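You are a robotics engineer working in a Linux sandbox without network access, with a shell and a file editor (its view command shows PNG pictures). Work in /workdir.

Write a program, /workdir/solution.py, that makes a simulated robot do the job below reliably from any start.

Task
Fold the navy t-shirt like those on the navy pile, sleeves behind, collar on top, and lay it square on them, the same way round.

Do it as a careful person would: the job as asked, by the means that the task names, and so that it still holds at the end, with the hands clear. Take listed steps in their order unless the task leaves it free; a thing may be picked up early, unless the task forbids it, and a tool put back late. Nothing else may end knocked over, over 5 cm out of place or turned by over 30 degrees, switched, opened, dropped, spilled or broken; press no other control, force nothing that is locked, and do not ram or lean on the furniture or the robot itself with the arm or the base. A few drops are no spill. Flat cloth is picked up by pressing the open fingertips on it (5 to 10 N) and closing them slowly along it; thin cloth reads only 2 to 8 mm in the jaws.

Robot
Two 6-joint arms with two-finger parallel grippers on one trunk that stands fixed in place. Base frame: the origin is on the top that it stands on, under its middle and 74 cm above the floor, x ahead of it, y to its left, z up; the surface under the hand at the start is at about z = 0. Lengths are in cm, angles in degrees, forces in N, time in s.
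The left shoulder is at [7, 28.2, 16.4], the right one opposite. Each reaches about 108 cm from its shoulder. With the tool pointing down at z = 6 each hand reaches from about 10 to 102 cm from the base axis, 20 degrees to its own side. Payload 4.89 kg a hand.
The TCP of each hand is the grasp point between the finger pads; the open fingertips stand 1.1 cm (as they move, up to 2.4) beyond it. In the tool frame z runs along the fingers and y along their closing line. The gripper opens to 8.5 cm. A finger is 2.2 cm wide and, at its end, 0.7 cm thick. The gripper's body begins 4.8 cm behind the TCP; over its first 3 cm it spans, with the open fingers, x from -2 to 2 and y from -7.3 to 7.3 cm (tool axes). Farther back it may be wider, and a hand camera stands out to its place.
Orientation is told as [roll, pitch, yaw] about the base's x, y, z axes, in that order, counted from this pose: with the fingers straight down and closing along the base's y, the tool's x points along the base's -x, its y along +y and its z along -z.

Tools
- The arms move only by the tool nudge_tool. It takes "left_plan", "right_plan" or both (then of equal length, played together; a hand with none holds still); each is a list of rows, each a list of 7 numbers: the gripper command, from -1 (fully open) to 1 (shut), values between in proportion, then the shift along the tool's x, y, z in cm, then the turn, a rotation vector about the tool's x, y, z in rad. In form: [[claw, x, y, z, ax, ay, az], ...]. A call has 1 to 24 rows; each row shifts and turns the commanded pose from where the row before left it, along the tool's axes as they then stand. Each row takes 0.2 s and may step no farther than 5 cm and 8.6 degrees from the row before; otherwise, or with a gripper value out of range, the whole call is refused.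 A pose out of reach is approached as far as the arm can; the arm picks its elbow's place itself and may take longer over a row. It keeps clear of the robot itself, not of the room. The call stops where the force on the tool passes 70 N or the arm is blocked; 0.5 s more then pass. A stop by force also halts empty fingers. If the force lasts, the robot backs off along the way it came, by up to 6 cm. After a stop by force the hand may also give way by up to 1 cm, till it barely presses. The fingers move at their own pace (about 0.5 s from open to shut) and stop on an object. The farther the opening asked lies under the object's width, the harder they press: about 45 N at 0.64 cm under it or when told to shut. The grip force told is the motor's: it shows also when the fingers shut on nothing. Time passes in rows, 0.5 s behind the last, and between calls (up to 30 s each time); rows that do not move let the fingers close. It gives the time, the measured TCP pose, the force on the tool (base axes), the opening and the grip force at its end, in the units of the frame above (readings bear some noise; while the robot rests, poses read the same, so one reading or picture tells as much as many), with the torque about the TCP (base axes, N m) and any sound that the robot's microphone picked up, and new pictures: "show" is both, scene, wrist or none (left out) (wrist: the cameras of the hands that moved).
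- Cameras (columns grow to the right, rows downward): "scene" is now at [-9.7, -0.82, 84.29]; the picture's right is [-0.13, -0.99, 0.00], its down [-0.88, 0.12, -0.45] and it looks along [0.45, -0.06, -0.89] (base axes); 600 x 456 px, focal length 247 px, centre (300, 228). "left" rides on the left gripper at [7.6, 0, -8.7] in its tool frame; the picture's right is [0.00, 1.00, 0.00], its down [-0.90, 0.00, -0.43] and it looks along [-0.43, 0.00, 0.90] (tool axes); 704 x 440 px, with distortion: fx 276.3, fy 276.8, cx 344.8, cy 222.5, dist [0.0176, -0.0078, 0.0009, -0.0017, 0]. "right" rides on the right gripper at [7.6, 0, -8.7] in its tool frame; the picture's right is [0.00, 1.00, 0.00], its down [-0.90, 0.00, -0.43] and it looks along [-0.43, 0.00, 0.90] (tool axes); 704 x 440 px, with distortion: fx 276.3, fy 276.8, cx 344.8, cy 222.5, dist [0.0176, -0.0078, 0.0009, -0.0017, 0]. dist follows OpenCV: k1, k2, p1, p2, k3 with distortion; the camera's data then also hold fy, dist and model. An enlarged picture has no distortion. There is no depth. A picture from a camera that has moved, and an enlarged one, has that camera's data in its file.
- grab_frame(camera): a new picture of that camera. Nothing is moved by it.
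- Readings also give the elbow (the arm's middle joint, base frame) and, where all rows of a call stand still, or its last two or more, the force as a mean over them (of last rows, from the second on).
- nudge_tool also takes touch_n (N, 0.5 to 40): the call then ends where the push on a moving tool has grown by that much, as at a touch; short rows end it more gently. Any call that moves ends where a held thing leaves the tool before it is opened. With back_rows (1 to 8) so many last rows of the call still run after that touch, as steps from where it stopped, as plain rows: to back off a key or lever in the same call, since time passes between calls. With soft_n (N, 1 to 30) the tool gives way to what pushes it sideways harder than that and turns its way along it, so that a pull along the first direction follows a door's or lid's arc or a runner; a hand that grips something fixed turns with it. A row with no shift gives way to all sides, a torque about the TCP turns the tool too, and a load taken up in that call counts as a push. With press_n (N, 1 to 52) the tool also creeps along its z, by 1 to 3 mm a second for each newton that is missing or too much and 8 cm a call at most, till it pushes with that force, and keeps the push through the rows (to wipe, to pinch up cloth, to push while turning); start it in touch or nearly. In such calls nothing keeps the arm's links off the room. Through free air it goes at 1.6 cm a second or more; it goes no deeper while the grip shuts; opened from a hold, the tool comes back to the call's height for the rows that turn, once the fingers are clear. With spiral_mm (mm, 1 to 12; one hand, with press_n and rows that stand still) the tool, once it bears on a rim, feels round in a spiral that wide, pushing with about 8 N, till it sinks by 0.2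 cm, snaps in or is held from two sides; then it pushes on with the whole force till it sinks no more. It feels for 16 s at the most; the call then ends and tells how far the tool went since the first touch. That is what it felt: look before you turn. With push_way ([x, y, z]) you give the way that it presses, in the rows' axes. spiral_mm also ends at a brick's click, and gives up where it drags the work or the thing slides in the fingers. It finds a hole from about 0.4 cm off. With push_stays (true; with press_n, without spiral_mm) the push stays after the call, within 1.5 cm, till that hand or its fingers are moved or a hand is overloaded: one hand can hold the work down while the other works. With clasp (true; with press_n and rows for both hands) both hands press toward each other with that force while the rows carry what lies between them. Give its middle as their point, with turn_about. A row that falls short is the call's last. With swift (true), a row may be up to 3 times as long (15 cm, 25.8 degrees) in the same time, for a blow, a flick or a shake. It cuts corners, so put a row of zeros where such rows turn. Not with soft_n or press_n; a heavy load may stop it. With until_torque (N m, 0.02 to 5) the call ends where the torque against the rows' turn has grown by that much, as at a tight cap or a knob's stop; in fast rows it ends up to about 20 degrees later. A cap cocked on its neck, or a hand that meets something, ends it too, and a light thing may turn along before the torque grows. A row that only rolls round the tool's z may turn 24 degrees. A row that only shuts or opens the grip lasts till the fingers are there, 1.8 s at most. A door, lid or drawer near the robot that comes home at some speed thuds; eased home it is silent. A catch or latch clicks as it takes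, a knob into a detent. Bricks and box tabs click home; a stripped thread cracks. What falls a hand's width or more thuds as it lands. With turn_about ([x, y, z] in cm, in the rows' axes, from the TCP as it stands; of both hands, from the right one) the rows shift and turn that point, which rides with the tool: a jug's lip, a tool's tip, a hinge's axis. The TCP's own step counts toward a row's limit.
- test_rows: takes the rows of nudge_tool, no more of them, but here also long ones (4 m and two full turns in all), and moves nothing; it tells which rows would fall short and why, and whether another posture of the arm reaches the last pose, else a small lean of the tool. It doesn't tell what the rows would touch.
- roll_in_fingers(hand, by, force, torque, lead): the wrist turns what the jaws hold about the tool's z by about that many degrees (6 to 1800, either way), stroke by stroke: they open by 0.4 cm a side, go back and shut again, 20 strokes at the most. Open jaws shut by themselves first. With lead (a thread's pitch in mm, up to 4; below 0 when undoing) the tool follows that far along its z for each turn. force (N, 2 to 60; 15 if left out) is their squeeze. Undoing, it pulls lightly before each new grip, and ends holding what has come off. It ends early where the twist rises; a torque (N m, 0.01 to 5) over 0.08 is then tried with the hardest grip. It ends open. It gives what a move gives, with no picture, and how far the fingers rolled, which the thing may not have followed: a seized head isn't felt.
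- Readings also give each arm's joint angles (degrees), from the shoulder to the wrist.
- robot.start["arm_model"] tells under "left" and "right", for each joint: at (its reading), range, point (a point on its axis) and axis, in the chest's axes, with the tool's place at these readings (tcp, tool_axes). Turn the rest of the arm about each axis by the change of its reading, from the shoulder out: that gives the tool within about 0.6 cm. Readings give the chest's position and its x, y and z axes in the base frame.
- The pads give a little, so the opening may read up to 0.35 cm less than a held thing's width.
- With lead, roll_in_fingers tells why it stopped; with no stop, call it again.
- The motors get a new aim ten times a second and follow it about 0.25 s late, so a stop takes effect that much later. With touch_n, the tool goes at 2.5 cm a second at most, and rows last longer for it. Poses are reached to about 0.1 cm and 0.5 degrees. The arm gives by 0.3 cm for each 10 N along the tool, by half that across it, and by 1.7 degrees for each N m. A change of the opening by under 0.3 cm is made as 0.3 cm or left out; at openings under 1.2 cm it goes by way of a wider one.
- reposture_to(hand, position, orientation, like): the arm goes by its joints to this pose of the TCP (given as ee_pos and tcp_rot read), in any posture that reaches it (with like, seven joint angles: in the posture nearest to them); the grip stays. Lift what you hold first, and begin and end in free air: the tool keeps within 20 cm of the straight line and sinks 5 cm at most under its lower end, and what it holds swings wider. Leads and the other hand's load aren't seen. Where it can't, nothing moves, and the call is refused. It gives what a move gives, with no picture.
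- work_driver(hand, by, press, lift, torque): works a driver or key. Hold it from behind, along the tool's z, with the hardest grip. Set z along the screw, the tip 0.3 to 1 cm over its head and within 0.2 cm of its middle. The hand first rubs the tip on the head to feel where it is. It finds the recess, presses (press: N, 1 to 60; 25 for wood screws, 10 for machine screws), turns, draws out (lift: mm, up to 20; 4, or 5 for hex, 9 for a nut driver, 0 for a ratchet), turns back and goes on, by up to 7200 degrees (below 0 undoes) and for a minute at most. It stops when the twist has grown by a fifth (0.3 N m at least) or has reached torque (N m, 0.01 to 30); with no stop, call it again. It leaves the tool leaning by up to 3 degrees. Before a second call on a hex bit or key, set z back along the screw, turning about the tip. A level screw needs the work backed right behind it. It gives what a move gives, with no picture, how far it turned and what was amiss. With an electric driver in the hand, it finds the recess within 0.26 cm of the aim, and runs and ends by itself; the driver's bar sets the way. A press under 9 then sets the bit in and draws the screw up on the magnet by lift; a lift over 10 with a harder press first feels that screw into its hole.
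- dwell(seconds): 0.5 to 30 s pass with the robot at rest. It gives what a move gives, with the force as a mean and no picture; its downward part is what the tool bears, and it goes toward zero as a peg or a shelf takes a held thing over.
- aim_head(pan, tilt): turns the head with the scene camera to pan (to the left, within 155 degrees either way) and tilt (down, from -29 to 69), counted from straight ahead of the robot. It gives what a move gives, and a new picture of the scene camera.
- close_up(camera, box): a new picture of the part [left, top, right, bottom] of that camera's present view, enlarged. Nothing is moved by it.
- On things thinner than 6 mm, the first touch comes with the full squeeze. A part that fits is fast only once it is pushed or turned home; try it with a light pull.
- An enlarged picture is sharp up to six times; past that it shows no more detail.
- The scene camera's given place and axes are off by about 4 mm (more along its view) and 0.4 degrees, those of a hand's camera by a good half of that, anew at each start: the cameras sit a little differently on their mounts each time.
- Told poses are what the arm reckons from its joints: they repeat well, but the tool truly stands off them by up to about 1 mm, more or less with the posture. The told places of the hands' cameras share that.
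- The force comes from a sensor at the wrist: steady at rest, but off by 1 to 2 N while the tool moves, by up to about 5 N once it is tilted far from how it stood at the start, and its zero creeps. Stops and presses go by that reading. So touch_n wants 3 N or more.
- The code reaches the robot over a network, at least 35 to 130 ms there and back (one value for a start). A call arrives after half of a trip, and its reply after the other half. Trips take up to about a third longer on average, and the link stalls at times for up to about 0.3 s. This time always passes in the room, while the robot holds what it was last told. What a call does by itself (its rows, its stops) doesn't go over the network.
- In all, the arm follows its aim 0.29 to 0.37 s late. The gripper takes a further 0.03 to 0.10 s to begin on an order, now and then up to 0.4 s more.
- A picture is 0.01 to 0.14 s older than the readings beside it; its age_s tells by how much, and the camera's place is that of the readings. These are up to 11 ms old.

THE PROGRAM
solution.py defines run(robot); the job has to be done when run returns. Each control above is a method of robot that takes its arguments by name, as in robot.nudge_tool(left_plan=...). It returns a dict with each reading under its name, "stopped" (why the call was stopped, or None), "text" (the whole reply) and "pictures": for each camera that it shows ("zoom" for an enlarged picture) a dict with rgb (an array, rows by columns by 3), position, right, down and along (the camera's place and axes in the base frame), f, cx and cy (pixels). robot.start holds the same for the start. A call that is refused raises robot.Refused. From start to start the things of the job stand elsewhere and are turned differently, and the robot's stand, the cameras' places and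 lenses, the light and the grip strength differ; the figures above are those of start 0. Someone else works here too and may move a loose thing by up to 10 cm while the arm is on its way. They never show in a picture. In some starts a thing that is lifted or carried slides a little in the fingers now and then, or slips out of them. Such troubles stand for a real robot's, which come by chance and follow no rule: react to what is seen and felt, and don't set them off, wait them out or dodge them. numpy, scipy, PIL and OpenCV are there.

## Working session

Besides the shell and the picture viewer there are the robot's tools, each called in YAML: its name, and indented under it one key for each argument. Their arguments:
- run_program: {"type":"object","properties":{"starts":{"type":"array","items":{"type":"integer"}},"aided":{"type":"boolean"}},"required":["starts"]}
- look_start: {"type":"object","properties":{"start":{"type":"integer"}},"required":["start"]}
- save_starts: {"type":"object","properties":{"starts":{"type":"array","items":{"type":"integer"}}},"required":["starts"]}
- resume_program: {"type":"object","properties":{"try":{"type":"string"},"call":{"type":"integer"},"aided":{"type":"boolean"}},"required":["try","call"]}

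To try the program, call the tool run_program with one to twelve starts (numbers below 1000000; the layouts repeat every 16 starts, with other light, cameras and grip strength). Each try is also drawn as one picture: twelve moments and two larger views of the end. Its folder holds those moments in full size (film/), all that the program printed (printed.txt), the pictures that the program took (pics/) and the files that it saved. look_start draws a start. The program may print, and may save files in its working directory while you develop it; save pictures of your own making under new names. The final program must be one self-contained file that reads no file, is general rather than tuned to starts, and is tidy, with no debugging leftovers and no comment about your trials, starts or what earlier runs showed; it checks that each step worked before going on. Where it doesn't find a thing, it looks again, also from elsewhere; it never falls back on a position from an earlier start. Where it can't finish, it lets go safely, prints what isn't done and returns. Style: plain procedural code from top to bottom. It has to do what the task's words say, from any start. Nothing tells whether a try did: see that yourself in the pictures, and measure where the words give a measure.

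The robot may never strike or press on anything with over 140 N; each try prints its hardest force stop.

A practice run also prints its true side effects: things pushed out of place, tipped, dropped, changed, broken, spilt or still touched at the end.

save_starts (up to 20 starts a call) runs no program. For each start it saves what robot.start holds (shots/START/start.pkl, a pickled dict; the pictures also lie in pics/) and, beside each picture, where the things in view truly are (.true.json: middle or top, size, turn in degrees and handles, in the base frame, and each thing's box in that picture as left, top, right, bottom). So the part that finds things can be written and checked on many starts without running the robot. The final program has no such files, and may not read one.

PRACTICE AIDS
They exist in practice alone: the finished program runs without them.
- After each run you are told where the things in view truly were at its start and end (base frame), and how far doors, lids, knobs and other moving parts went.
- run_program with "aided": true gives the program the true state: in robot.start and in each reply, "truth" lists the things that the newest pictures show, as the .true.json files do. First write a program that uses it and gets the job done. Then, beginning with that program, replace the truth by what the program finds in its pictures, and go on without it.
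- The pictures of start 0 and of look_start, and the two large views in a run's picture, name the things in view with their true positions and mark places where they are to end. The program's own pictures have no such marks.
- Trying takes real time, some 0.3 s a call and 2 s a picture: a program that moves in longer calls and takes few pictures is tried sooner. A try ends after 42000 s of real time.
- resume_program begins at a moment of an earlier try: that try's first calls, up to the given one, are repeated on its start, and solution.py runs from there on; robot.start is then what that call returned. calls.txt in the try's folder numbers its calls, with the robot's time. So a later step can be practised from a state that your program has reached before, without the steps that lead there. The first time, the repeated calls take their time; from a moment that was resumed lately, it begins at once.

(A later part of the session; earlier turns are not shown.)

```bash
cd /workdir && sed -n 1,420p work/steps.py
```

```text
def view_pose(target, distance, heading=0, pitch=0):
    """The pose from which a hand's camera sees a spot clear of its open fingers."""
    frame = about(unit(90), pitch) @ upright(heading)
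    ray = frame @ about(unit(90), -16) @ UP
    return target - distance * ray - frame @ CAMERA, frame, 8.5


def outline_near(picture, z, spot, thinnest=0.3, reach=42):
    """The outline of the navy patch at a spot, or None."""
    found = outlines(navy_mask(top_view(picture, z, spot, reach), thinnest), spot, reach)
    found = [line for line in found if np.linalg.norm((centroid(line) - spot)[:2]) < 18]
    return min(found, key=lambda line: np.linalg.norm((centroid(line) - spot)[:2]) / area(line), default=None)


def mirror_axis(line):
    """The heading from hem to collar of a spread shirt."""
    middle = centroid(line)
    points = (line - middle)[::4]

    def misfit(heading):
        across = unit(heading + 90)
        return cKDTree(points).query(points - 2 * np.outer(points @ across, across))[0].mean()

    heading = min(np.arange(-90, 90, 3.0), key=misfit)
    heading = min(np.arange(heading - 3, heading + 3, 0.25), key=misfit)
    cuff = extreme(points, unit(heading + 90))
    return heading if cuff @ unit(heading) > 0 else heading - np.copysign(180, heading)


def folded_shape(line):
    """Middle, heading of the collar, length and width of a folded shirt; the collar's end is the hollow one."""
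    middle, heading, length, width = rectangle(line, 0)
    if width > length:
        heading, length, width = heading + 90, width, length
    along, across = (line - middle) @ unit(heading), (line - middle) @ unit(heading + 90)
    ends = [np.mean(way * along[(way * along > 0) & (abs(across) < 0.42 * width)]) for way in (1, -1)]
    if ends[0] > ends[1]:
        heading -= np.copysign(180, heading)
    log("shape", middle.round(1), round(heading, 1), round(length, 1), round(width, 1), np.round(ends, 2), round(area(line) / length / width, 3))
    return {"middle": middle, "heading": heading, "length": length, "width": width}


def height_of_print(pictures, spot):
    """The height at which two pictures of a printed shirt agree best."""
    def misfit(z):
        a, b = (top_view(picture, z, spot, 7).sum(axis=2).ravel() for picture in pictures)
        return -np.corrcoef(a, b)[0, 1]

    z = min(np.arange(0, 16, 0.5), key=misfit)
    return min(np.arange(z - 0.5, z + 0.5, 0.1), key=misfit)


def side_corners(line, heading, side):
    """The hem's corner and the cuff's upper corner on one side of the shirt."""
    along, outward = unit(heading), side * unit(heading + 90)
    return extreme(line, outward - along), extreme(line, outward + 0.3 * along)


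def spans(line, heading):
    """The shirt's width at the hem and at the cuffs."""
    left, right = side_corners(line, heading, 1), side_corners(line, heading, -1)
    return (np.array(left) - np.array(right)) @ unit(heading + 90)


def gap_to(pile, point):
    """How far a point on the table lies from the pile."""
    offset = point - pile["middle"]
    return np.hypot(max(abs(offset @ unit(pile["heading"])) - pile["length"] / 2, 0),
                    max(abs(offset @ unit(pile["heading"] + 90)) - pile["width"] / 2, 0))


def around(hand, spot, reach=24):
    """The table round a spot in a hand's latest picture: its points, which are navy and which are bare."""
    view = top_view(state["reading"]["pictures"][hand], 0.5, spot, reach)
    light = view.sum(axis=2)
    navy = navy_pixels(view) > 0
    steps = np.arange(-reach, reach, CELL)
    points = np.dstack(np.meshgrid(spot[0] + steps, spot[1] + steps, [0.0], indexing="ij"))
    return points, navy, ~navy & (light > 0.6 * np.percentile(light[light > 0], 85))


def still_there(grips, line):
    """Whether the cloth under the hands lies as its outline says."""
    for hand, grip in grips.items():
        points, navy, bare = around(hand, grip["pin"])
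        near = np.linalg.norm((points - grip["pin"])[..., :2], axis=2) < 6
        depth = np.array([cv2.pointPolygonTest(line[:, :2].astype(np.float32), (x, y), True) for x, y, _ in points[near]])
        wrong = np.sum(navy[near] & (abs(depth + 2.2) < 0.8) | bare[near] & (depth > 1.3)) * CELL ** 2
        log("wrong", hand, round(wrong, 1))
        if wrong > 6:
            return False
    return True


def shoulders_left(grips):
    """Whether any cloth has stayed behind the raised hands."""
    for hand, grip in grips.items():
        points, navy, _ = around(hand, grip["pin"])
        offset = points - pose(hand)[0]
        beside = abs(offset @ np.cross(grip["inward"], UP)) < 7
        behind = -offset @ grip["inward"]
        log("behind", hand, [round(float(np.sum(navy & beside & (behind > k) & (behind < 12))) * CELL ** 2, 1) for k in (2, 3, 4, 5, 6, 7)])
        if np.sum(navy & beside & (behind > P["bk"]) & (behind < 12)) * CELL ** 2 > 2:
            return True
    return False


# ----------------------------------------------------------------- looking

def navy_things(picture, z):
    """The outlines of the navy things on the table in front of the robot, the largest first."""
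    centre, reach = np.array([40.0, 0.0, 0.0]), 66
    mask = navy_mask(top_view(picture, z, centre, reach), 2)
    mask[:int((reach - 32) / CELL)] = mask[int((reach + 34) / CELL):] = 0
    return [line for line in outlines(mask, centre, reach) if area(line) > 80]


def survey():
    """Pictures of the table: the scene camera's first, then from above with each hand."""
    yield state["reading"]["pictures"]["scene"]
    for side, hand in ((-1, "right"), (1, "left")):
        move({hand: [view_pose(np.array([38.0, 30.0 * side, 0.0]), 52)]}, show="wrist")
        yield state["reading"]["pictures"][hand]


def find_things():
    """The rough place of the spread shirt, and the measured pile."""
    for picture in survey():
        found = navy_things(picture, 1.0)
        if len(found) < 2 or area(found[0]) < 800:
            continue
        for line in found[1:3]:
            move({"left": [view_pose(centroid(found[0]), 50)], "right": [pile_view(centroid(line) + 5 * UP + 12 * unit(90))]})
            pile = measure_pile(centroid(line))
            if pile is not None and pile["print"] > 5:
                return centroid(found[0]), pile
    raise Unfinished("the navy t-shirt and its pile were not both found")


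def pile_view(top):
    return view_pose(top, 34, 0, 18)


def see_pile(spot, z):
    """The pile's outline from the right hand's camera, and the picture; it looks again from farther off if need be."""
    for rise in (0, 6, 12):
        move({"right": [pile_view(spot + (z + rise) * UP)]}, show="wrist")
        picture = state["reading"]["pictures"]["right"]
        line = outline_near(picture, z, spot, 1.3)
        if line is not None:
            spot, offset = centroid(line), np.linalg.norm(centroid(line) - spot)
            if offset < 5 and 250 < area(line) < 700:
                return line, picture
    return None, None


def measure_pile(spot):
    """The pile's place, heading, size, height and the area of the print on it, or None."""
    move({"right": [pile_view(spot + 5 * UP + 12 * unit(90))]}, show="wrist")
    aside = state["reading"]["pictures"]["right"]
    line = outline_near(aside, 5, spot, 1.3)
    line, above = see_pile(spot if line is None else centroid(line), 5)
    if line is None:
        return None
    spot = centroid(line)
    z = height_of_print((aside, above), spot)
    view = top_view(above, z, spot, 8).sum(axis=2)
    pile = folded_shape(outline_near(above, z - 1, spot, 1.3))
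    pile.update(height=z, print=np.sum(view > 1.5 * np.median(view)) * CELL ** 2)
    log("height", round(z, 2), "print", round(pile["print"], 1))
    return pile


def look(spot, distance, turn, z):
    """The shirt's outline from the left hand's camera; it looks again if the shirt is not well in view."""
    for farther in (0, 3, 6):
        aside = (np.array([50.0, spot[1] - 30, 26.0]), upright(-turn), 8.5)
        move({"left": [view_pose(spot, distance + farther, turn)], "right": [aside]}, show="wrist")
        line = outline_near(state["reading"]["pictures"]["left"], z, spot)
        if line is not None:
            spot, offset = centroid(line), np.linalg.norm(centroid(line) - spot)
            if offset < 0.17 * distance:
                return line
    raise Unfinished("the navy t-shirt was lost from sight")


# ------------------------------------------------------------ cloth skills

def holds(hand):
    return state["reading"][hand + "_gripper_width"] > 0.13


def lift(hands, width):
    """Raise the hands straight up, open by so much, till no cloth can cling to them."""
    goals = {hand: [(pose(hand)[0] + 10 * UP, pose(hand)[1], width)] for hand in hands}
    return move(goals) or move(goals)


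def let_go():
    """Open both hands where they are and raise them."""
    move({hand: [(pose(hand)[0] + rise * UP, pose(hand)[1], 4.5) for rise in (0.2, 0.4, 0.6)] for hand in HANDS})
    lift(HANDS, 4.5)


def tip_pose(tip, frame, width):
    """The pose that puts the lowest corner of the fingertips level with a point."""
    return tip + 1.1 * abs(frame[2, 0]) * UP - TIP * frame[:, 2], frame, width


def straddle(grip, width, rise=0):
    """The pose with the inner fingertip on the grip's pin and the outer one lower by the cloth's step."""
    tilt = min(np.degrees(np.arctan2(grip["step"], np.sqrt(max((width + 0.7) ** 2 - grip["step"] ** 2, 0)))), P["cap"])
    turn = about(np.cross(grip["inward"], UP), tilt)
    return tip_pose(grip["pin"] - turn @ grip["inward"] * width / 2 + rise * UP, turn @ grip["frame"], width)


def pinch(grips, width, force):
    """Press the open fingertips on the cloth and close them, the inner finger keeping its place."""
    if not move({hand: [straddle(grip, width)] for hand, grip in grips.items()}):
        return False
    plans = {}
    for hand, grip in grips.items():
        parts = (1, 1, 0.8, 0.6, 0.45, 0.3, 0.15, 0.05, 0.05) if grip["step"] else (1, 1, 0.75, 0.5, 0.25, 0, 0)
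        path = [straddle(grip, width * part) for part in parts]
        plans[hand + "_plan"] = rows_for(path[0], [(p, r, w if w > 1.2 else 0) for p, r, w in path])
    state["reading"] = state["robot"].nudge_tool(**plans, press_n=force)
    log("pinch", brief())
    return all(holds(hand) for hand in grips)


def unpinch(grips, width):
    """Open the fingers where they pinched, so that the cloth lies as before."""
    move({hand: [straddle(grip, width * part, 0.1) for part in (0.35, 0.7, 1)] for hand, grip in grips.items()})
    lift(grips, width)


def release_poses(grip):
    """Poses that let a pinched edge fall forward at the grip's end and set the fingertips astride it."""
    frame, onward = grip["frame"], grip["inward"]
    tilted = about(np.cross(onward, UP), P["st"]) @ frame
    stops = [(0.05, 0, frame, 0), (0.3, 0.1, frame, 1.8), (P["sf"], 0.5, frame, 1.8), (P["sf"] + 0.3, grip.get("clear", 2.5), frame, 1.8),
             (grip["so"], 2.2, tilted, 1.4), (grip["so"], -0.2, tilted, 1.4)]
    return [tip_pose(grip["end"] + run * onward + rise * UP, turned, width) for run, rise, turned, width in stops]


def stroke_poses(grip):
    """Poses that stand for the stroke at the grip's end when the reach is tested."""
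    return [tip_pose(grip["end"] + run * grip["inward"] - 0.7 * UP, grip["frame"], width) for run, width in ((0, 1.4), (2.6, 5.8))]


def smooth_out(grips):
    """Let go of an edge and unroll it: one fingertip holds the cloth down while the other strokes forward."""
    if move({hand: release_poses(grip) for hand, grip in grips.items()}):
        plans = {}
        for hand, grip in grips.items():
            shift = (pose(hand)[1].T @ grip["inward"] * 0.55).tolist()
            plans[hand + "_plan"] = ([[claw(1.4)] + [0] * 6] * 2 + [[claw(w)] + shift + [0] * 3 for w in (2.5, 3.6, 4.7, 5.8)]
                                     + [[claw(5.8)] + [0] * 6])
        state["reading"] = state["robot"].nudge_tool(**plans, press_n=P["sn"])
        log("spread", brief())
    lift(grips, 5.8)


def arc(grip, rows):
    """Poses that carry a pinched edge over from the grip's pin to its end."""
    pin, end = grip["pin"], grip["end"]
    half = np.linalg.norm((end - pin)[:2]) / 2
    path = []
    for part in np.arange(rows + 1) / rows:
        across = 0.15 * (1 - np.cos(np.pi * part)) + 0.7 * part
        tip = pin + (end - pin) * [across, across, part] + 0.7 * half * np.sin(np.pi * part) * (1 - 0.25 * part) * UP
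        path.append(tip_pose(tip, grip["frame"], 0))
    return path


def progress(paths):
    """The index of the pose that the hands have come to on their paths."""
    return int(np.argmin(sum(np.array([np.linalg.norm(p - pose(hand)[0]) for p, _, _ in path]) for hand, path in paths.items())))


def fold_over(choices, line, width, rows):
    """Try to pinch an edge and lay it over, by the first choice of grips in reach; tells whether any is."""
    for grips in choices:
        hover = {hand: [(grip["via"], grip["frame"], width), straddle(grip, width, 4)] for hand, grip in grips.items()}
        over = {hand: arc(grip, rows) for hand, grip in grips.items()}
        if feasible({hand: hover[hand] + [straddle(grip, width, -0.3)] + over[hand][::2] + stroke_poses(grip)
                     for hand, grip in grips.items()}):
            break
    else:
        return False
    if not (move(hover, show="wrist") and still_there(grips, line)):
        lift(grips, width)
        return True
    grips = {hand: grip for hand, grip in grips.items() if grip["needed"]}
    over = {hand: over[hand] for hand in grips}
    if not pinch(grips, width, 6):
        unpinch(grips, width)
        return True
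    if not move({hand: path[1:] for hand, path in over.items()}, step=5):
        # The cloth has slipped from a hand: early on it falls back, later it falls forward, and the hands go with it.
        at = progress(over)
        move({hand: path[at::-1] if at < rows / 2 else path[at:] for hand, path in over.items()}, step=5)
        if at < rows / 2:
            unpinch(grips, width)
            return True
    log("over", brief())
    smooth_out(grips)
    return True


def slide(spots, heading, shift):
    """Press open fingertips on two spots of the shirt and slide it along the table."""
    move({hand: [(spot + rise * UP, upright(heading[hand]), 6) for rise in (12, 2.4)] for hand, spot in spots.items()})
    count = int(np.ceil(np.linalg.norm(shift) / 1.2))
    plans = {hand + "_plan": [[claw(6)] + [0] * 6] * 3 + [[claw(6)] + (pose(hand)[1].T @ shift / count).tolist() + [0] * 3] * count
             for hand in spots}
    state["reading"] = state["robot"].nudge_tool(**plans, press_n=6)
    log("slide", brief())
    lift(spots, 6)


def roll(hand, degrees, wait=0, **options):
    """Turn an open hand about the upright, to the left."""
    count = int(np.ceil(abs(degrees) / (16 if wait else 23)))
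    plan = [[-1] + [0] * 6] * wait + [[-1, 0, 0, 0, 0, 0, -np.radians(degrees) / count]] * count
    state["reading"] = state["robot"].nudge_tool(**{hand + "_plan": plan}, **options)


# ------------------------------------------------------------------- steps

def pull(line, heading, shift):
    """Slide the shirt by the top of its back."""
    upper = line[line @ unit(heading) > np.max(line @ unit(heading)) - 7]
    middle = centroid(upper)
    half = np.ptp(upper @ unit(heading + 90)) / 4
    slide({hand: middle - 3.5 * unit(heading) + side * max(half, 7) * unit(heading + 90) for hand, side in HANDS.items()},
          {hand: heading - 90 * side for hand, side in HANDS.items()}, shift)


def bring_in_reach(spot):
    """Slide the spread shirt away from the trunk if its hem is too near; gives its outline and heading."""
    for _ in range(TRIES):
        line = look(spot, 50, 0, 0.2)
        spot, heading = centroid(line), mirror_axis(line)
        log("shirt", spot.round(1), heading, round(area(line)))
        if abs(heading) > 45:
            raise Unfinished("the t-shirt does not lie with its hem toward the robot")
        if line[:, 0].min() > 13.5:
            return line, heading
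        pull(line, heading, (15 - line[:, 0].min()) * unit(0))
    raise Unfinished("the t-shirt could not be brought into reach")


def side_grips(line, heading, side, flaps):
    """Ways to take the hem's corner and the cuff and to lay them over by their flaps, the most upright first."""
    along, inward = unit(heading), -side * unit(heading + 90)
    hem, cuff = side_corners(line, heading, side)
    log("side", side, hem.round(1), cuff.round(1), np.round(flaps, 1))
    near, far = list(HANDS)[::side]
    for pitch, far_pitch in ((0, 0), (12, 0), (22, 0), (30, 0), (33, 0), (36, 0), (33, 12), (38, 20)):
        for hands in ((near, far), (far, near))[:1 if side > 0 else 2]:
            grips = {}
            for hand, corner, flap, lean, height, via in zip(
                    hands, (hem + (1.0 if pitch else 1.3) * along, cuff - (1.0 if far_pitch else 0.3) * along), flaps,
                    (pitch, far_pitch), (P["hs"], 1.0 if side > 0 else 1.3),
                    (hem + 14 * along - 2 * inward, cuff + 4 * along + (31 if hands[0] == near else 0) * inward)):
                pin = corner + P["p"] * inward
                grips[hand] = {"pin": pin + 0.3 * UP, "end": pin + max(2 * (flap - P["p"]), 3) * inward + height * UP,
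                               "inward": inward, "frame": about(unit(heading + 90), lean) @ upright(heading),
                               "via": via + 17 * UP, "step": 0, "needed": flap > SLACK, "so": P["so"]}
            log("try", pitch, far_pitch, hands[0])
            yield grips


def fold_side(line, heading, side, goal, pile):
    """Fold one side in with its sleeve till the shirt has the spans of the goal; gives its outline."""
    along, across = unit(heading), unit(heading + 90)
    for attempt in range(TRIES + 2):
        flaps = spans(line, heading) - goal
        log("flaps", np.round(flaps, 1))
        if max(flaps) < SLACK:
            return line
        if attempt > TRIES:
            raise Unfinished("a side of the t-shirt could not be folded in")
        gap = min(gap_to(pile, corner) for corner in side_corners(line, heading, side))
        log("gap", round(gap, 1))
        if gap < 4.2:
            corner = extreme(line, -side * across - along) + 4 * side * across
            slide({"left": corner + 9 * along, "right": corner + 36 * along},
                  {"left": heading - 90, "right": heading + 90}, (gap - 5.7) * side * across)
        elif not fold_over(side_grips(line, heading, side, flaps), line, P["p"] + 1, 11):
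            pull(line, heading, (16.5 - line[:, 0].min()) * unit(0) - np.clip(centroid(line)[1], -2, 2) * unit(90))
        spot = centroid(line)
        line = look(spot, 50, 0, 0.2) if side > 0 or gap < 4.2 else look(spot, 42, -90, 0.4)


def hem_grips(line, heading):
    """Ways to take the hem's corners and to lay them a little short of the shoulders, the most upright first."""
    middle, heading, length, width = rectangle(line[(line - centroid(line)) @ unit(heading) > 0], heading)
    along, across = unit(heading), unit(heading + 90)
    corners = {hand: extreme(line, side * across - along) for hand, side in HANDS.items()}
    span = np.linalg.norm(corners["left"] - corners["right"])
    end = middle + (length / 2 - P["set"] - P["hp"]) * along + P["hh"] * UP
    log("hem", middle.round(1), round(heading, 1), round(width, 1), round(span, 1), round(np.ptp(line @ along), 1))
    for lean in (0, 8, 16):
        grips = {}
        for hand, side in HANDS.items():
            pin = corners[hand] - side * P["inset"] * across + P["hp"] * along
            frame = about(along, side * lean if side * middle[1] > 0 else 0) @ upright(heading - 90 * side)
            grips[hand] = {"pin": pin + 0.4 * UP, "end": end + side * (span / 2 - P["inset"]) * across, "inward": along, "frame": frame,
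                           "via": pin + 10 * along + 4 * side * across + 15 * UP, "step": 0, "needed": True, "so": P["hso"]}
        yield grips


def fold_hem(line, heading, pile):
    """Fold the lower half of the strip up over the sleeves; gives the outline of the folded shirt."""
    for _ in range(TRIES):
        if not fold_over(hem_grips(line, heading), line, P["hp"] + 1, 15):
            pull(line, heading, (16.5 - line[:, 0].min()) * unit(0) - np.clip(centroid(line)[1], -3, 3) * unit(90))
        line = look(centroid(line) + 11 * unit(heading), 32, -90, 0.5)
```

```bash
cd /workdir && sed -n 421,900p work/steps.py
```

```text
        _, _, length, width = rectangle(line, heading)
        if length < 1.6 * pile["length"]:
            break
        line = look(centroid(line), 42, -90, 0.4)
    if abs(length - pile["length"]) > 4 or abs(width - pile["width"]) > 4:
        raise Unfinished("the t-shirt is not folded to the size of those on the pile")
    return line


def turn_round(line):
    """Turn the folded shirt on the table under the open fingertips till its collar faces the robot."""
    for attempt in range(TRIES + 1):
        shirt = folded_shape(line)
        angle = (180 - shirt["heading"] + 90) % 360 - 90
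        angle = angle - 360 if angle > 90 else angle
        if abs(angle) < 10:
            return line
        if attempt == TRIES:
            raise Unfinished("the folded t-shirt could not be turned round")
        roll("left", 180 if angle < -60 else 1)
        frame = pose("left")[1]
        move({"left": [(shirt["middle"] + rise * UP, frame, 8.5) for rise in (7, 2.6)]})
        roll("left", angle + np.copysign(4, angle), 3, press_n=10)
        log("spin", brief())
        lift(["left"], 8.5)
        line = look(shirt["middle"], 30, -90, 0.5)


def with_shoulders(line):
    """A folded shirt's shape, with the places across it where each hand has its shoulder, beside the collar's points."""
    shirt = folded_shape(line)
    along, across = unit(shirt["heading"]), unit(shirt["heading"] + 90)
    offsets = (line - shirt["middle"]) @ across
    points = [extreme(line[abs(offsets - side * shirt["width"] / 4) < shirt["width"] / 5], along) for side in (1, -1)]
    neck = points[0] - points[1]
    skew = -np.degrees(np.arctan2(neck @ along, neck @ across))
    log("neck", np.round([(p - shirt["middle"]) @ across for p in points], 1), round(skew, 1))
    shirt["heading"] += np.clip(skew, -6, 6) / 2
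    along, across = unit(shirt["heading"]), unit(shirt["heading"] + 90)
    shirt["collar"] = (np.mean(points, axis=0) - shirt["middle"]) @ along
    centre = np.clip((shirt["middle"] - np.mean(points, axis=0)) @ across, -1, 1)
    half = np.clip(np.linalg.norm(neck) / 2 + P["v"], 0.34 * shirt["width"], 0.4 * shirt["width"])
    shirt["shoulders"] = {hand: centre + side * half for hand, side in HANDS.items()}
    return shirt


def laying_poses(shirt, pile, hand, lean):
    """Poses that bring the hanging shirt to the pile's near edge and lay it down toward the collar, and the grip there."""
    side, hang = HANDS[hand], shirt["length"] - P["b"]
    onward, sideways = unit(pile["heading"]), unit(pile["heading"] + 90)
    start = (pile["middle"] - (shirt["length"] / 2 + P["back"]) * onward + shirt["shoulders"][hand] * sideways
             + pile["height"] * UP)
    stops = [(9, hang + 3.5, 21, 27), (0.3 + P["lo"], hang + 2.5, 35, P["ll"]), (0.8 + P["lo"], hang, 35, P["ll"]), (0.45 * hang + P["lo"] / 2, 0.62 * hang, 35, 27),
             (hang - 3, 5.5, 17, (27 + lean) / 2), (hang, P["eh"], 0, lean)]
    path = [tip_pose(start + run * onward + rise * UP,
                     about(sideways, pitch) @ about(onward, -roll) @ upright(pile["heading"] - 90 * side), 0)
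            for run, rise, pitch, roll in stops]
    return path, {"end": start + hang * onward + P["eh"] * UP, "frame": path[-1][1], "inward": onward, "so": P["eso"], "clear": 9}


def plan_laying(shirt, pile, lead):
    """The most upright way to lay the shirt on the pile that is in reach after these leading poses."""
    for lean in (0, 15, 27, 36):
        plan = {hand: laying_poses(shirt, pile, hand, lean) for hand in HANDS}
        if feasible({hand: lead[hand] + path + stroke_poses(grip) for hand, (path, grip) in plan.items()}):
            log("end pose", lean)
            return plan
    raise Unfinished("the pile is out of the arms' reach")


def pick_up(line, pile):
    """Take the folded shirt by shoulders and hem together and let it hang; gives its shape as it lay."""
    for attempt in range(TRIES):
        shirt = with_shoulders(line)
        inward, across = -unit(shirt["heading"]), -unit(shirt["heading"] + 90)
        opening, hang = P["b"] - P["a"] - 0.6 * attempt, shirt["length"] - P["b"]
        grips, hover, rise = {}, {}, {}
        for hand, side in HANDS.items():
            frame = upright(shirt["heading"] + 90 * side)
            pin = shirt["middle"] + (P["b"] - shirt["collar"]) * inward + shirt["shoulders"][hand] * across + (0.3 + P["dh"]) * UP
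            grips[hand] = {"pin": pin, "inward": inward, "frame": frame, "step": P["dh"]}
            hover[hand] = [(pin + 5 * side * across + 15 * UP, frame, opening), straddle(grips[hand], opening, 4)]
            rise[hand] = [straddle(grips[hand], 0)] + [tip_pose(pin + run * inward + up * UP, frame, 0) for run, up in
                                                       ((0.7, 3), (4.5, 8.5), (12, hang - 3), (12, hang + pile["height"] + 3))]
        plan_laying(shirt, pile, {hand: hover[hand] + rise[hand] for hand in HANDS})
        if move(hover, show="wrist") and still_there(grips, line):
            if (pinch(grips, opening, P["pf"] + attempt) and move({hand: rise[hand][1:3] for hand in HANDS}, step=3, show="wrist")
                    and not shoulders_left(grips) and move({hand: rise[hand][3:] for hand in HANDS}, step=3, show=SHOW)):
                log("hang", brief())
                return shirt
            at = progress(rise)
            move({hand: rise[hand][at::-1] for hand in HANDS}, step=3)
            unpinch(grips, opening)
        lift(HANDS, opening)
        line = look(shirt["middle"], 30, -90, 0.5)
    raise Unfinished("the folded t-shirt could not be picked up with all its layers")


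def pile_in_scene(pile):
    """Middle and heading of the pile as the scene camera sees it, or None."""
    for line in navy_things(state["robot"].grab_frame(camera="scene")["pictures"]["scene"], pile["height"] - 1):
        middle, heading, length, width = rectangle(line, pile["heading"])
        log("scene pile", middle.round(1), round(heading, 1), round(length, 1), round(width, 1))
        if np.linalg.norm(middle - pile["middle"]) < 14 and abs(length - pile["length"]) < 4 and abs(width - pile["width"]) < 4:
            return middle, heading
    return None


def stack(line, pile):
    """Lay the folded shirt chest up on the pile."""
    pile_line, _ = see_pile(pile["middle"], pile["height"] - 1)
    if pile_line is None:
        raise Unfinished("the navy pile was lost from sight")
    pile.update(folded_shape(pile_line))
    before = pile_in_scene(pile)
    shirt = pick_up(line, pile)
    after = pile_in_scene(pile)
    if before and after and np.linalg.norm(after[0] - before[0]) > 1.5:
        pile.update(middle=pile["middle"] + after[0] - before[0], heading=pile["heading"] + after[1] - before[1])
    plan = plan_laying(shirt, pile, {hand: [] for hand in HANDS})
    for part, step in ((slice(0, 2), 3), (slice(2, None), 2.5)):
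        legs = {hand: path[part] for hand, (path, _) in plan.items()}
        move(legs, step=step, turn=7, show=SHOW) or move({hand: path[progress(legs):] for hand, path in legs.items()}, step=step, turn=7)
    log("laid", brief())
    ends = {hand: grip for hand, (_, grip) in plan.items()}
    if P["esp"]:
        smooth_out(ends)
    else:
        move({hand: [tip_pose(grip["end"] + run * grip["inward"] + up * UP, grip["frame"], w) for run, up, w in
                     ((0.05, 0, 0), (0.3, 0, 3.5), (0.9, 0, 3.5), (2.2, 0, 3.5), (3, 2, 3.5), (3, 10, 3.5))] for hand, grip in ends.items()})


def check_pile(pile):
    """See that the pile has grown by the shirt, print up, and has kept its outline."""
    move({"left": [(pile["middle"] + [14, 34, 26], upright(-90), 8.5)],
          "right": [pile_view(pile["middle"] + 5 * UP + 12 * unit(90))]})
    now = measure_pile(pile["middle"])
    if now is None or now["height"] < pile["height"] + 0.5 or now["print"] < 0.5 * pile["print"]:
        raise Unfinished("the t-shirt does not lie chest up on the pile")
    turn = abs((now["heading"] - pile["heading"] + 180) % 360 - 180)
    shift = np.linalg.norm(now["middle"] - pile["middle"])
    growth = max(now[side] - pile[side] for side in ("length", "width"))
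    log("final", round(turn, 1), round(shift, 1), round(growth, 1))
    if turn > 15 or shift + growth / 2 > 2.5:
        raise Unfinished("the t-shirt does not lie square on the pile")


def job():
    spot, pile = find_things()
    line, heading = bring_in_reach(spot)
    line = fold_side(line, heading, 1, (spans(line, heading) + pile["width"]) / 2 + P["F"], pile)
    line = fold_side(line, heading, -1, pile["width"] + np.array(P["F2"]), pile)
    truth("strip")
    line = fold_hem(line, heading, pile)
    truth("packet")
    line = turn_round(line)
    truth("spun")
    stack(line, pile)
    try:
        check_pile(pile)
    finally:
        truth("end")


def run(robot):
    state["robot"], state["reading"] = robot, robot.start
    try:
        job()
    except Unfinished as problem:
        let_go()
        print("Not done:", problem)
```

run_program:
  starts: [0,3,4,5,7,8,9,10,12,13,14,15]
  aided: true

```text
start 0: the program ran to its end; ended at 108 s after 55 calls; force stops 0; side effects: none; picture: runs/016_start0/film.png
truly, at the start (base frame, cm): navy t-shirt middle [38.1, 2.0, 0.2], its own corners (two of the hem, then the upper outer ends) [[15.0, -14.7, 0.2], [15.0, 18.6, 0.2], [49.6, 27.2, 0.3], [49.6, -23.2, 0.3]], the middle of its top edge [58.4, 2.0, 0.2], 100% lying open; mailing bags pack middle [62.5, 45.0, 1.8], turned -90.0 degrees; folded red t-shirt middle [36.5, 40.8, 3.1], turned -89.0 degrees; folded navy t-shirt middle [32.2, -34.9, 5.2], turned -105.0 degrees; folded red t-shirt middle [36.9, 40.1, 1.0], turned -91.0 degrees; tissue paper pack middle [62.5, -41.0, 1.8], turned -90.0 degrees; folded navy t-shirt middle [32.0, -35.4, 3.1], turned -103.0 degrees; folded navy t-shirt middle [32.4, -35.9, 1.0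], turned -106.0 degrees
truly, at the end (base frame, cm): navy t-shirt middle [32.2, -33.9, 7.7], its own corners (two of the hem, then the upper outer ends) [[43.0, -32.5, 7.4], [40.0, -39.8, 7.7], [33.2, -30.8, 7.9], [32.3, -39.3, 7.5]], the middle of its top edge [39.1, -35.0, 8.9], 25% lying open; folded navy t-shirt middle [32.2, -34.9, 5.2], turned -105.0 degrees; folded navy t-shirt middle [32.0, -35.4, 3.1], turned -103.0 degrees; folded navy t-shirt middle [32.4, -35.9, 1.0], turned -106.0 degrees

start 3: the program ran to its end; ended at 108 s after 59 calls; force stops 0; side effects: none; picture: runs/016_start3/film.png
truly, at the start (base frame, cm): navy t-shirt middle [38.1, 12.0, 0.2], its own corners (two of the hem, then the upper outer ends) [[15.0, -4.7, 0.2], [15.0, 28.6, 0.2], [49.6, 37.2, 0.3], [49.6, -13.2, 0.3]], the middle of its top edge [58.4, 12.0, 0.2], 100% lying open; mailing bags pack middle [62.5, 55.0, 1.8], turned -90.0 degrees; folded red t-shirt middle [36.5, 50.8, 3.1], turned -89.0 degrees; tissue paper pack middle [62.5, -31.0, 1.8], turned -90.0 degrees; folded red t-shirt middle [36.9, 50.1, 1.0], turned -91.0 degrees; folded navy t-shirt middle [26.6, -24.3, 5.2], turned -78.0 degrees; folded navy t-shirt middle [26.6, -23.9, 3.1], turned -77.0 degrees; folded navy t-shirt middle [27.3, -24.2, 1.0], turned -80.0 degrees
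truly, at the end (base frame, cm): navy t-shirt middle [25.5, -25.2, 7.7], its own corners (two of the hem, then the upper outer ends) [[33.7, -17.7, 7.3], [34.7, -25.4, 7.8], [24.6, -21.3, 8.4], [28.4, -28.3, 7.0]], the middle of its top edge [35.6, -22.6, 7.2], 25% lying open; folded navy t-shirt middle [26.6, -24.3, 5.2], turned -78.0 degrees; folded navy t-shirt middle [26.6, -23.9, 3.1], turned -77.0 degrees; folded navy t-shirt middle [27.3, -24.2, 1.0], turned -80.0 degrees

start 4: the program ran to its end; ended at 110 s after 56 calls; force stops 0; side effects: none; picture: runs/016_start4/film.png
truly, at the start (base frame, cm): navy t-shirt middle [38.1, 7.0, 0.2], its own corners (two of the hem, then the upper outer ends) [[15.0, -9.7, 0.2], [15.0, 23.6, 0.2], [49.6, 32.2, 0.3], [49.6, -18.2, 0.3]], the middle of its top edge [58.4, 7.0, 0.2], 100% lying open; mailing bags pack middle [62.5, 50.0, 1.8], turned -90.0 degrees; tissue paper pack middle [62.5, -36.0, 1.8], turned -90.0 degrees; folded red t-shirt middle [36.5, 45.8, 3.1], turned -89.0 degrees; folded red t-shirt middle [36.9, 45.1, 1.0], turned -91.0 degrees; folded navy t-shirt middle [26.6, -32.5, 5.2], turned -71.0 degrees; folded navy t-shirt middle [26.5, -32.7, 3.1], turned -70.0 degrees; folded navy t-shirt middle [27.3, -32.8, 1.0], turned -72.0 degrees
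truly, at the end (base frame, cm): navy t-shirt middle [26.0, -32.8, 7.6], its own corners (two of the hem, then the upper outer ends) [[33.6, -25.3, 7.9], [36.2, -33.8, 7.2], [24.5, -29.2, 8.7], [30.7, -36.5, 7.2]], the middle of its top edge [35.4, -27.7, 7.1], 26% lying open; folded navy t-shirt middle [26.6, -32.5, 5.2], turned -71.0 degrees; folded navy t-shirt middle [26.5, -32.7, 3.1], turned -70.0 degrees; folded navy t-shirt middle [27.3, -32.8, 1.0], turned -72.0 degrees; tissue paper pack middle [62.5, -36.0, 1.8], turned -90.0 degrees; microfibre lens cloth middle [28.1, -76.2, 16.1], its own corners [[18.3, -67.8, 16.2], [19.6, -85.5, 16.1], [37.3, -84.3, 16.2], [36.0, -66.7, 16.1]], 100% lying open

start 5: the simulator could not run this start; take another

start 7: the program ran to its end; ended at 127 s after 65 calls; force stops 0; side effects: none; picture: runs/016_start7/film.png
truly, at the start (base frame, cm): navy t-shirt middle [38.1, 2.0, 0.2], its own corners (two of the hem, then the upper outer ends) [[15.0, -14.7, 0.2], [15.0, 18.6, 0.2], [49.6, 27.2, 0.3], [49.6, -23.2, 0.3]], the middle of its top edge [58.4, 2.0, 0.2], 100% lying open; tissue paper pack middle [62.5, -41.0, 1.8], turned -90.0 degrees; folded navy t-shirt middle [37.2, -39.5, 5.2], turned -102.0 degrees; folded navy t-shirt middle [37.0, -40.1, 3.1], turned -101.0 degrees; folded navy t-shirt middle [37.4, -40.6, 1.0], turned -104.0 degrees; folded red t-shirt middle [36.5, 40.8, 3.1], turned -89.0 degrees; folded red t-shirt middle [36.9, 40.1, 1.0], turned -91.0 degrees; mailing bags pack middle [62.5, 45.0, 1.8], turned -90.0 degrees
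truly, at the end (base frame, cm): navy t-shirt middle [37.5, -36.7, 7.4], its own corners (two of the hem, then the upper outer ends) [[47.2, -35.9, 6.4], [39.8, -27.9, 1.5], [41.1, -35.5, 8.3], [40.7, -35.9, 6.3]], the middle of its top edge [49.2, -42.1, 5.2], 29% lying open; folded navy t-shirt middle [37.2, -39.5, 5.2], turned -102.0 degrees; folded navy t-shirt middle [37.0, -40.1, 3.1], turned -101.0 degrees; folded navy t-shirt middle [37.4, -40.6, 1.0], turned -104.0 degrees; tissue paper pack middle [62.5, -41.0, 1.8], turned -90.0 degrees; lens cleaner pump middle [61.8, -77.0, 28.0], slid to -0.0 (shut 0.0, open 0.6); lens cleaner bottle middle [61.8, -77.0, 21.4], turned -70.0 degrees
truly, parts that move: lens cleaner pump slides from 0 (shut) to 6 (open) mm: -0 at the start, -0 to -0 on the way, -0 at the end

start 8: the program ran to its end; ended at 110 s after 61 calls; force stops 0; side effects: none; picture: runs/016_start8/film.png
truly, at the start (base frame, cm): navy t-shirt middle [38.1, 12.0, 0.2], its own corners (two of the hem, then the upper outer ends) [[15.0, -4.7, 0.2], [15.0, 28.6, 0.2], [49.6, 37.2, 0.3], [49.6, -13.2, 0.3]], the middle of its top edge [58.4, 12.0, 0.2], 100% lying open; mailing bags pack middle [62.5, 55.0, 1.8], turned -90.0 degrees; folded red t-shirt middle [36.5, 50.8, 3.1], turned -89.0 degrees; tissue paper pack middle [62.5, -31.0, 1.8], turned -90.0 degrees; folded red t-shirt middle [36.9, 50.1, 1.0], turned -91.0 degrees; folded navy t-shirt middle [23.5, -22.7, 5.2], turned -104.0 degrees; folded navy t-shirt middle [23.3, -23.3, 3.1], turned -103.0 degrees
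truly, at the end (base frame, cm): navy t-shirt middle [28.2, -23.3, 7.2], its own corners (two of the hem, then the upper outer ends) [[38.5, -21.7, 4.1], [36.3, -29.0, 4.6], [30.6, -19.5, 7.5], [31.6, -28.2, 7.0]], the middle of its top edge [28.9, -23.5, 8.3], 25% lying open; folded navy t-shirt middle [23.5, -22.7, 5.2], turned -104.0 degrees; folded navy t-shirt middle [23.3, -23.3, 3.1], turned -103.0 degrees; folded navy t-shirt middle [23.7, -23.8, 1.0], turned -105.0 degrees

start 9: the simulator could not run this start; take another

start 10: the program ran to its end; ended at 106 s after 53 calls; force stops 0; side effects: none; picture: runs/016_start10/film.png
truly, at the start (base frame, cm): navy t-shirt middle [38.1, 2.0, 0.2], its own corners (two of the hem, then the upper outer ends) [[15.0, -14.7, 0.2], [15.0, 18.6, 0.2], [49.6, 27.2, 0.3], [49.6, -23.2, 0.3]], the middle of its top edge [58.4, 2.0, 0.2], 100% lying open; folded red t-shirt middle [36.5, 40.8, 3.1], turned -89.0 degrees; folded red t-shirt middle [36.9, 40.1, 1.0], turned -91.0 degrees; mailing bags pack middle [62.5, 45.0, 1.8], turned -90.0 degrees; tissue paper pack middle [62.5, -41.0, 1.8], turned -90.0 degrees; folded navy t-shirt middle [29.9, -35.4, 5.2], turned -69.0 degrees; folded navy t-shirt middle [29.8, -35.7, 3.1], turned -68.0 degrees; folded navy t-shirt middle [30.6, -35.8, 1.0], turned -70.0 degrees
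truly, at the end (base frame, cm): navy t-shirt middle [29.1, -37.4, 8.2], its own corners (two of the hem, then the upper outer ends) [[23.8, -31.2, 6.5], [38.0, -35.1, 7.0], [28.4, -31.8, 7.6], [33.9, -40.1, 7.9]], the middle of its top edge [36.0, -32.6, 8.7], 22% lying open; folded navy t-shirt middle [29.9, -35.4, 5.2], turned -69.0 degrees; folded navy t-shirt middle [29.8, -35.7, 3.1], turned -68.0 degrees; folded navy t-shirt middle [30.6, -35.8, 1.0], turned -70.0 degrees; tissue paper pack middle [62.5, -41.0, 1.8], turned -90.0 degrees

start 12: the program ran to its end; ended at 119 s after 60 calls; force stops 0; side effects: none; picture: runs/016_start12/film.png
truly, at the start (base frame, cm): navy t-shirt middle [33.1, 7.0, 0.2], its own corners (two of the hem, then the upper outer ends) [[10.0, -9.7, 0.2], [10.0, 23.6, 0.2], [44.6, 32.2, 0.3], [44.6, -18.2, 0.3]], the middle of its top edge [53.4, 7.0, 0.2], 100% lying open; folded red t-shirt middle [31.5, 45.8, 3.1], turned -89.0 degrees; mailing bags pack middle [57.5, 50.0, 1.8], turned -90.0 degrees; folded red t-shirt middle [31.9, 45.1, 1.0], turned -91.0 degrees; tissue paper pack middle [57.5, -36.0, 1.8], turned -90.0 degrees; folded navy t-shirt middle [31.4, -33.4, 5.2], turned -91.0 degrees; folded navy t-shirt middle [31.4, -33.4, 3.1], turned -90.0 degrees; folded navy t-shirt middle [31.8, -34.1, 1.0], turned -92.0 degrees
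truly, at the end (base frame, cm): navy t-shirt middle [30.6, -33.7, 7.8], its own corners (two of the hem, then the upper outer ends) [[37.7, -30.2, 7.0], [39.3, -36.6, 7.2], [30.7, -29.9, 7.5], [33.3, -38.0, 7.2]], the middle of its top edge [41.3, -33.2, 6.4], 25% lying open; folded navy t-shirt middle [31.4, -33.4, 5.2], turned -91.0 degrees; folded navy t-shirt middle [31.4, -33.4, 3.1], turned -90.0 degrees; folded navy t-shirt middle [31.8, -34.1, 1.0], turned -92.0 degrees; tissue paper pack middle [57.5, -36.0, 1.8], turned -90.0 degrees; lens cleaner pump middle [56.8, -72.0, 28.0], slid to -0.0 (shut 0.0, open 0.6); lens cleaner bottle middle [56.8, -72.0, 21.4], turned -70.0 degrees
truly, parts that move: lens cleaner pump slides from 0 (shut) to 6 (open) mm: -0 at the start, -0 to -0 on the way, -0 at the end

start 13: the program ran to its end; ended at 107 s after 55 calls; force stops 0; side effects: none; picture: runs/016_start13/film.png
truly, at the start (base frame, cm): navy t-shirt middle [38.1, 2.0, 0.2], its own corners (two of the hem, then the upper outer ends) [[15.0, -14.7, 0.2], [15.0, 18.6, 0.2], [49.6, 27.2, 0.3], [49.6, -23.2, 0.3]], the middle of its top edge [58.4, 2.0, 0.2], 100% lying open; tissue paper pack middle [62.5, -41.0, 1.8], turned -90.0 degrees; mailing bags pack middle [62.5, 45.0, 1.8], turned -90.0 degrees; folded navy t-shirt middle [32.7, -40.5, 5.2], turned -113.0 degrees; folded red t-shirt middle [36.5, 40.8, 3.1], turned -89.0 degrees; folded red t-shirt middle [36.9, 40.1, 1.0], turned -91.0 degrees; folded navy t-shirt middle [32.4, -40.3, 3.1], turned -112.0 degrees; folded navy t-shirt middle [32.7, -40.8, 1.0], turned -115.0 degrees
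truly, at the end (base frame, cm): navy t-shirt middle [32.7, -40.9, 7.6], its own corners (two of the hem, then the upper outer ends) [[41.0, -38.7, 7.0], [40.1, -46.6, 7.2], [35.4, -37.6, 7.6], [35.0, -45.9, 7.6]], the middle of its top edge [42.8, -44.3, 6.4], 27% lying open; folded navy t-shirt middle [32.7, -40.5, 5.2], turned -113.0 degrees; folded navy t-shirt middle [32.4, -40.3, 3.1], turned -112.0 degrees; folded navy t-shirt middle [32.7, -40.8, 1.0], turned -115.0 degrees; tissue paper pack middle [62.5, -41.0, 1.8], turned -90.0 degrees; microfibre lens cloth middle [28.1, -81.2, 16.1], its own corners [[18.3, -72.8, 16.2], [19.6, -90.5, 16.1], [37.3, -89.3, 16.2], [36.0, -71.7, 16.1]], 100% lying open; lens cleaner bottle middle [61.8, -77.0, 21.4], turned -70.0 degrees

start 14: the program ran to its end; ended at 118 s after 63 calls; force stops 0; side effects: none; picture: runs/016_start14/film.png
truly, at the start (base frame, cm): navy t-shirt middle [38.1, 12.0, 0.2], its own corners (two of the hem, then the upper outer ends) [[15.0, -4.7, 0.2], [15.0, 28.6, 0.2], [49.6, 37.2, 0.3], [49.6, -13.2, 0.3]], the middle of its top edge [58.4, 12.0, 0.2], 100% lying open; folded red t-shirt middle [36.5, 50.8, 3.1], turned -89.0 degrees; mailing bags pack middle [62.5, 55.0, 1.8], turned -90.0 degrees; folded red t-shirt middle [36.9, 50.1, 1.0], turned -91.0 degrees; tissue paper pack middle [62.5, -31.0, 1.8], turned -90.0 degrees; folded navy t-shirt middle [24.2, -20.6, 5.2], turned -109.0 degrees; folded navy t-shirt middle [23.9, -20.7, 3.1], turned -108.0 degrees
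truly, at the end (base frame, cm): navy t-shirt middle [25.0, -19.9, 7.7], its own corners (two of the hem, then the upper outer ends) [[34.3, -18.6, 7.2], [32.4, -26.3, 7.0], [25.5, -16.6, 9.0], [26.6, -23.0, 6.7]], the middle of its top edge [35.6, -19.8, 7.8], 27% lying open; folded navy t-shirt middle [24.2, -20.6, 5.2], turned -109.0 degrees; folded navy t-shirt middle [23.9, -20.7, 3.1], turned -108.0 degrees; folded navy t-shirt middle [24.3, -21.2, 1.0], turned -110.0 degrees

start 15: the program ran to its end; ended at 108 s after 59 calls; force stops 0; side effects: none; picture: runs/016_start15/film.png
truly, at the start (base frame, cm): navy t-shirt middle [38.1, 12.0, 0.2], its own corners (two of the hem, then the upper outer ends) [[15.0, -4.7, 0.2], [15.0, 28.6, 0.2], [49.6, 37.2, 0.3], [49.6, -13.2, 0.3]], the middle of its top edge [58.4, 12.0, 0.2], 100% lying open; mailing bags pack middle [62.5, 55.0, 1.8], turned -90.0 degrees; folded red t-shirt middle [36.5, 50.8, 3.1], turned -89.0 degrees; folded red t-shirt middle [36.9, 50.1, 1.0], turned -91.0 degrees; folded navy t-shirt middle [27.4, -25.9, 5.2], turned -89.0 degrees; folded navy t-shirt middle [27.5, -25.7, 3.1], turned -88.0 degrees; folded navy t-shirt middle [28.0, -26.5, 1.0], turned -90.0 degrees; tissue paper pack middle [62.5, -31.0, 1.8], turned -90.0 degrees
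truly, at the end (base frame, cm): navy t-shirt middle [27.8, -25.0, 7.5], its own corners (two of the hem, then the upper outer ends) [[38.6, -21.4, 7.4], [36.6, -28.0, 7.1], [28.1, -21.2, 8.1], [31.0, -29.2, 7.2]], the middle of its top edge [38.3, -24.4, 7.7], 26% lying open; folded navy t-shirt middle [27.4, -25.9, 5.2], turned -89.0 degrees; folded navy t-shirt middle [27.5, -25.7, 3.1], turned -88.0 degrees; folded navy t-shirt middle [28.0, -26.5, 1.0], turned -90.0 degrees; tissue paper pack middle [62.5, -31.0, 1.8], turned -90.0 degrees
```

```bash
cd /workdir; cat work/sum.sh; sh work/sum.sh 016 0 3 4 7 8 10 12 13 14 15; cat work/pe.py; ls runs/016_start5 runs/016_start9; python3 work/pe.py 016 right -1 5 0 3 4 7 8 10 12 13 14 15
```

```text
r=$1; shift
for n in $*; do f=runs/${r}_start$n/log.txt; echo $n $(grep -h "TRUE" $f | sed "s/.*TRUE \([a-z]*\) .*'top_z': \(.*\)}/\2/") "| hem" $(grep "^hem" $f | sed 's/.*] //') "| pk" $(grep "^shape" $f | tail -1| sed 's/^[^]]*] //; s/\[.*\]//') "|" $(grep "^pinch" $f | tail -n +4 | cut -d' ' -f3)  $(grep "^hang\|^laid" $f | cut -d' ' -f3) "| beh" $(grep "^behind" $f | tr -d ',[' | cut -d' ' -f3) "| wr" $(grep "^wrong" $f | cut -d' ' -f3 | sort -n | tail -1) $(grep "^end pose" $f | tail -1 | cut -d' ' -f3) $(grep "stopped\|Not done" $f | grep -v "row . (left hand): the held" | cut -c1-90); done
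0 2.9 4.1 4.1 11.2 | hem 0.5 18.2 18.5 44.5 | pk 165.7 19.5 18.0 0.949 | w=0.85,0.85 w=0.81,0.81 w=0.76,0.81 | beh 0.0 0.1 | wr 3.2 0 Not done: the t-shirt does not lie square on the pile
3 2.4 3.3 3.2 10.9 | hem 0.0 19.0 19.1 45.0 | pk -163.3 20.3 19.3 0.749 | w=0.97,0.84 w=0.89,0.81 w=0.84,0.73 | beh 0.0 0.2 | wr 1.7 0 Not done: the t-shirt does not lie square on the pile
4 2.3 3.8 3.6 10.1 | hem -0.5 18.0 18.6 44.7 | pk 21.8 20.2 18.6 0.918 | w=0.76,0.84 w=0.68,0.81 w=0.59,0.81 | beh 0.0 0.0 | wr 2.6 0
7 2.0 4.9 4.1 10.1 | hem 0.8 18.8 17.5 44.7 | pk -11.3 21.9 19.2 0.882 | w=0.38,0.66 w=0.73,0.63 w=0.66,0.49 w=0.63,0.49 | beh 7.9 1.8 0.0 | wr 1.0 0
8 2.3 3.5 3.4 11.9 | hem 0.0 18.6 18.6 44.4 | pk 164.1 22.9 19.9 0.86 | w=0.89,0.76 w=0.84,0.76 w=0.84,0.76 | beh 0.0 0.6 | wr 1.7 0 Not done: the t-shirt does not lie square on the pile
10 2.5 3.6 3.6 11.1 | hem 0.0 17.8 17.1 44.4 | pk 24.9 19.7 16.7 0.895 | w=0.43,0.76 w=0.41,0.73 w=0.32,0.76 | beh 0.0 0.0 | wr 2.7 0
12 2.1 3.8 3.7 11.1 | hem -0.7 18.8 18.5 45.1 | pk 1.7 20.4 19.9 0.878 | w=0.4,0.72 w=0.35,0.67 w=0.32,0.61 | beh 0.0 0.0 | wr 2.9 0
13 2.1 3.9 3.9 10.3 | hem 0.9 18.9 18.0 44.8 | pk -18.4 21.3 19.1 0.902 | w=0.51,0.75 w=0.41,0.75 w=0.31,0.75 | beh 0.0 0.0 | wr 2.7 0
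14 2.5 3.9 3.8 10.9 | hem 0.5 18.2 18.1 44.2 | pk 171.5 21.4 19.9 0.843 | w=0.53,0.81 w=0.43,0.71 w=0.4,0.71 | beh 0.4 0.7 | wr 3.8 0 Not done: the t-shirt does not lie square on the pile
15 2.2 3.6 3.7 10.1 | hem 0.0 18.8 18.2 44.6 | pk 3.0 22.0 18.7 0.895 | w=0.87,0.84 w=0.84,0.81 w=0.81,0.81 | beh 0.0 0.0 | wr 0.0 0
"pe.py run cam idx cols starts: rectified about each layout's pile"
import sys,glob; sys.path.insert(0,'work')
from top import *
from kin import PILES,unit
run,cam,idx,cols=sys.argv[1:5]; cols=int(cols); ims=[]
for n in sys.argv[5:]:
    f=sorted(glob.glob(f'runs/{run}_start{n}/pics/*_{cam}.png'))[int(idx)]
    cx,cy,a=PILES[int(n)%16]; s=8; R=17
    im=top(load(f),cx-R,cx+R,cy-R,cy+R,7.5,s,False)
    P=[np.array([cx,cy,0])+u*11.45*unit(a)+v*9.45*unit(a+90) for u,v in ((1,1),(1,-1),(-1,-1),(-1,1))]
    cv2.polylines(im,[np.array([[(cy+R-p[1])*s,(cx+R-p[0])*s] for p in P],np.int32)],True,(0,255,255),1)
    cv2.putText(im,f'{n} '+f.split('/')[-1][:3],(5,im.shape[0]-8),0,.5,(0,255,0),2); ims.append(im)
ims+=[ims[0]*0]*(-len(ims)%cols)
cv2.imwrite('work/v.png',np.vstack([np.hstack(ims[i:i+cols]) for i in range(0,len(ims),cols)]))
runs/016_start5:
log.txt
pics
printed.txt
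solution.py

runs/016_start9:
log.txt
pics
printed.txt
solution.py
```

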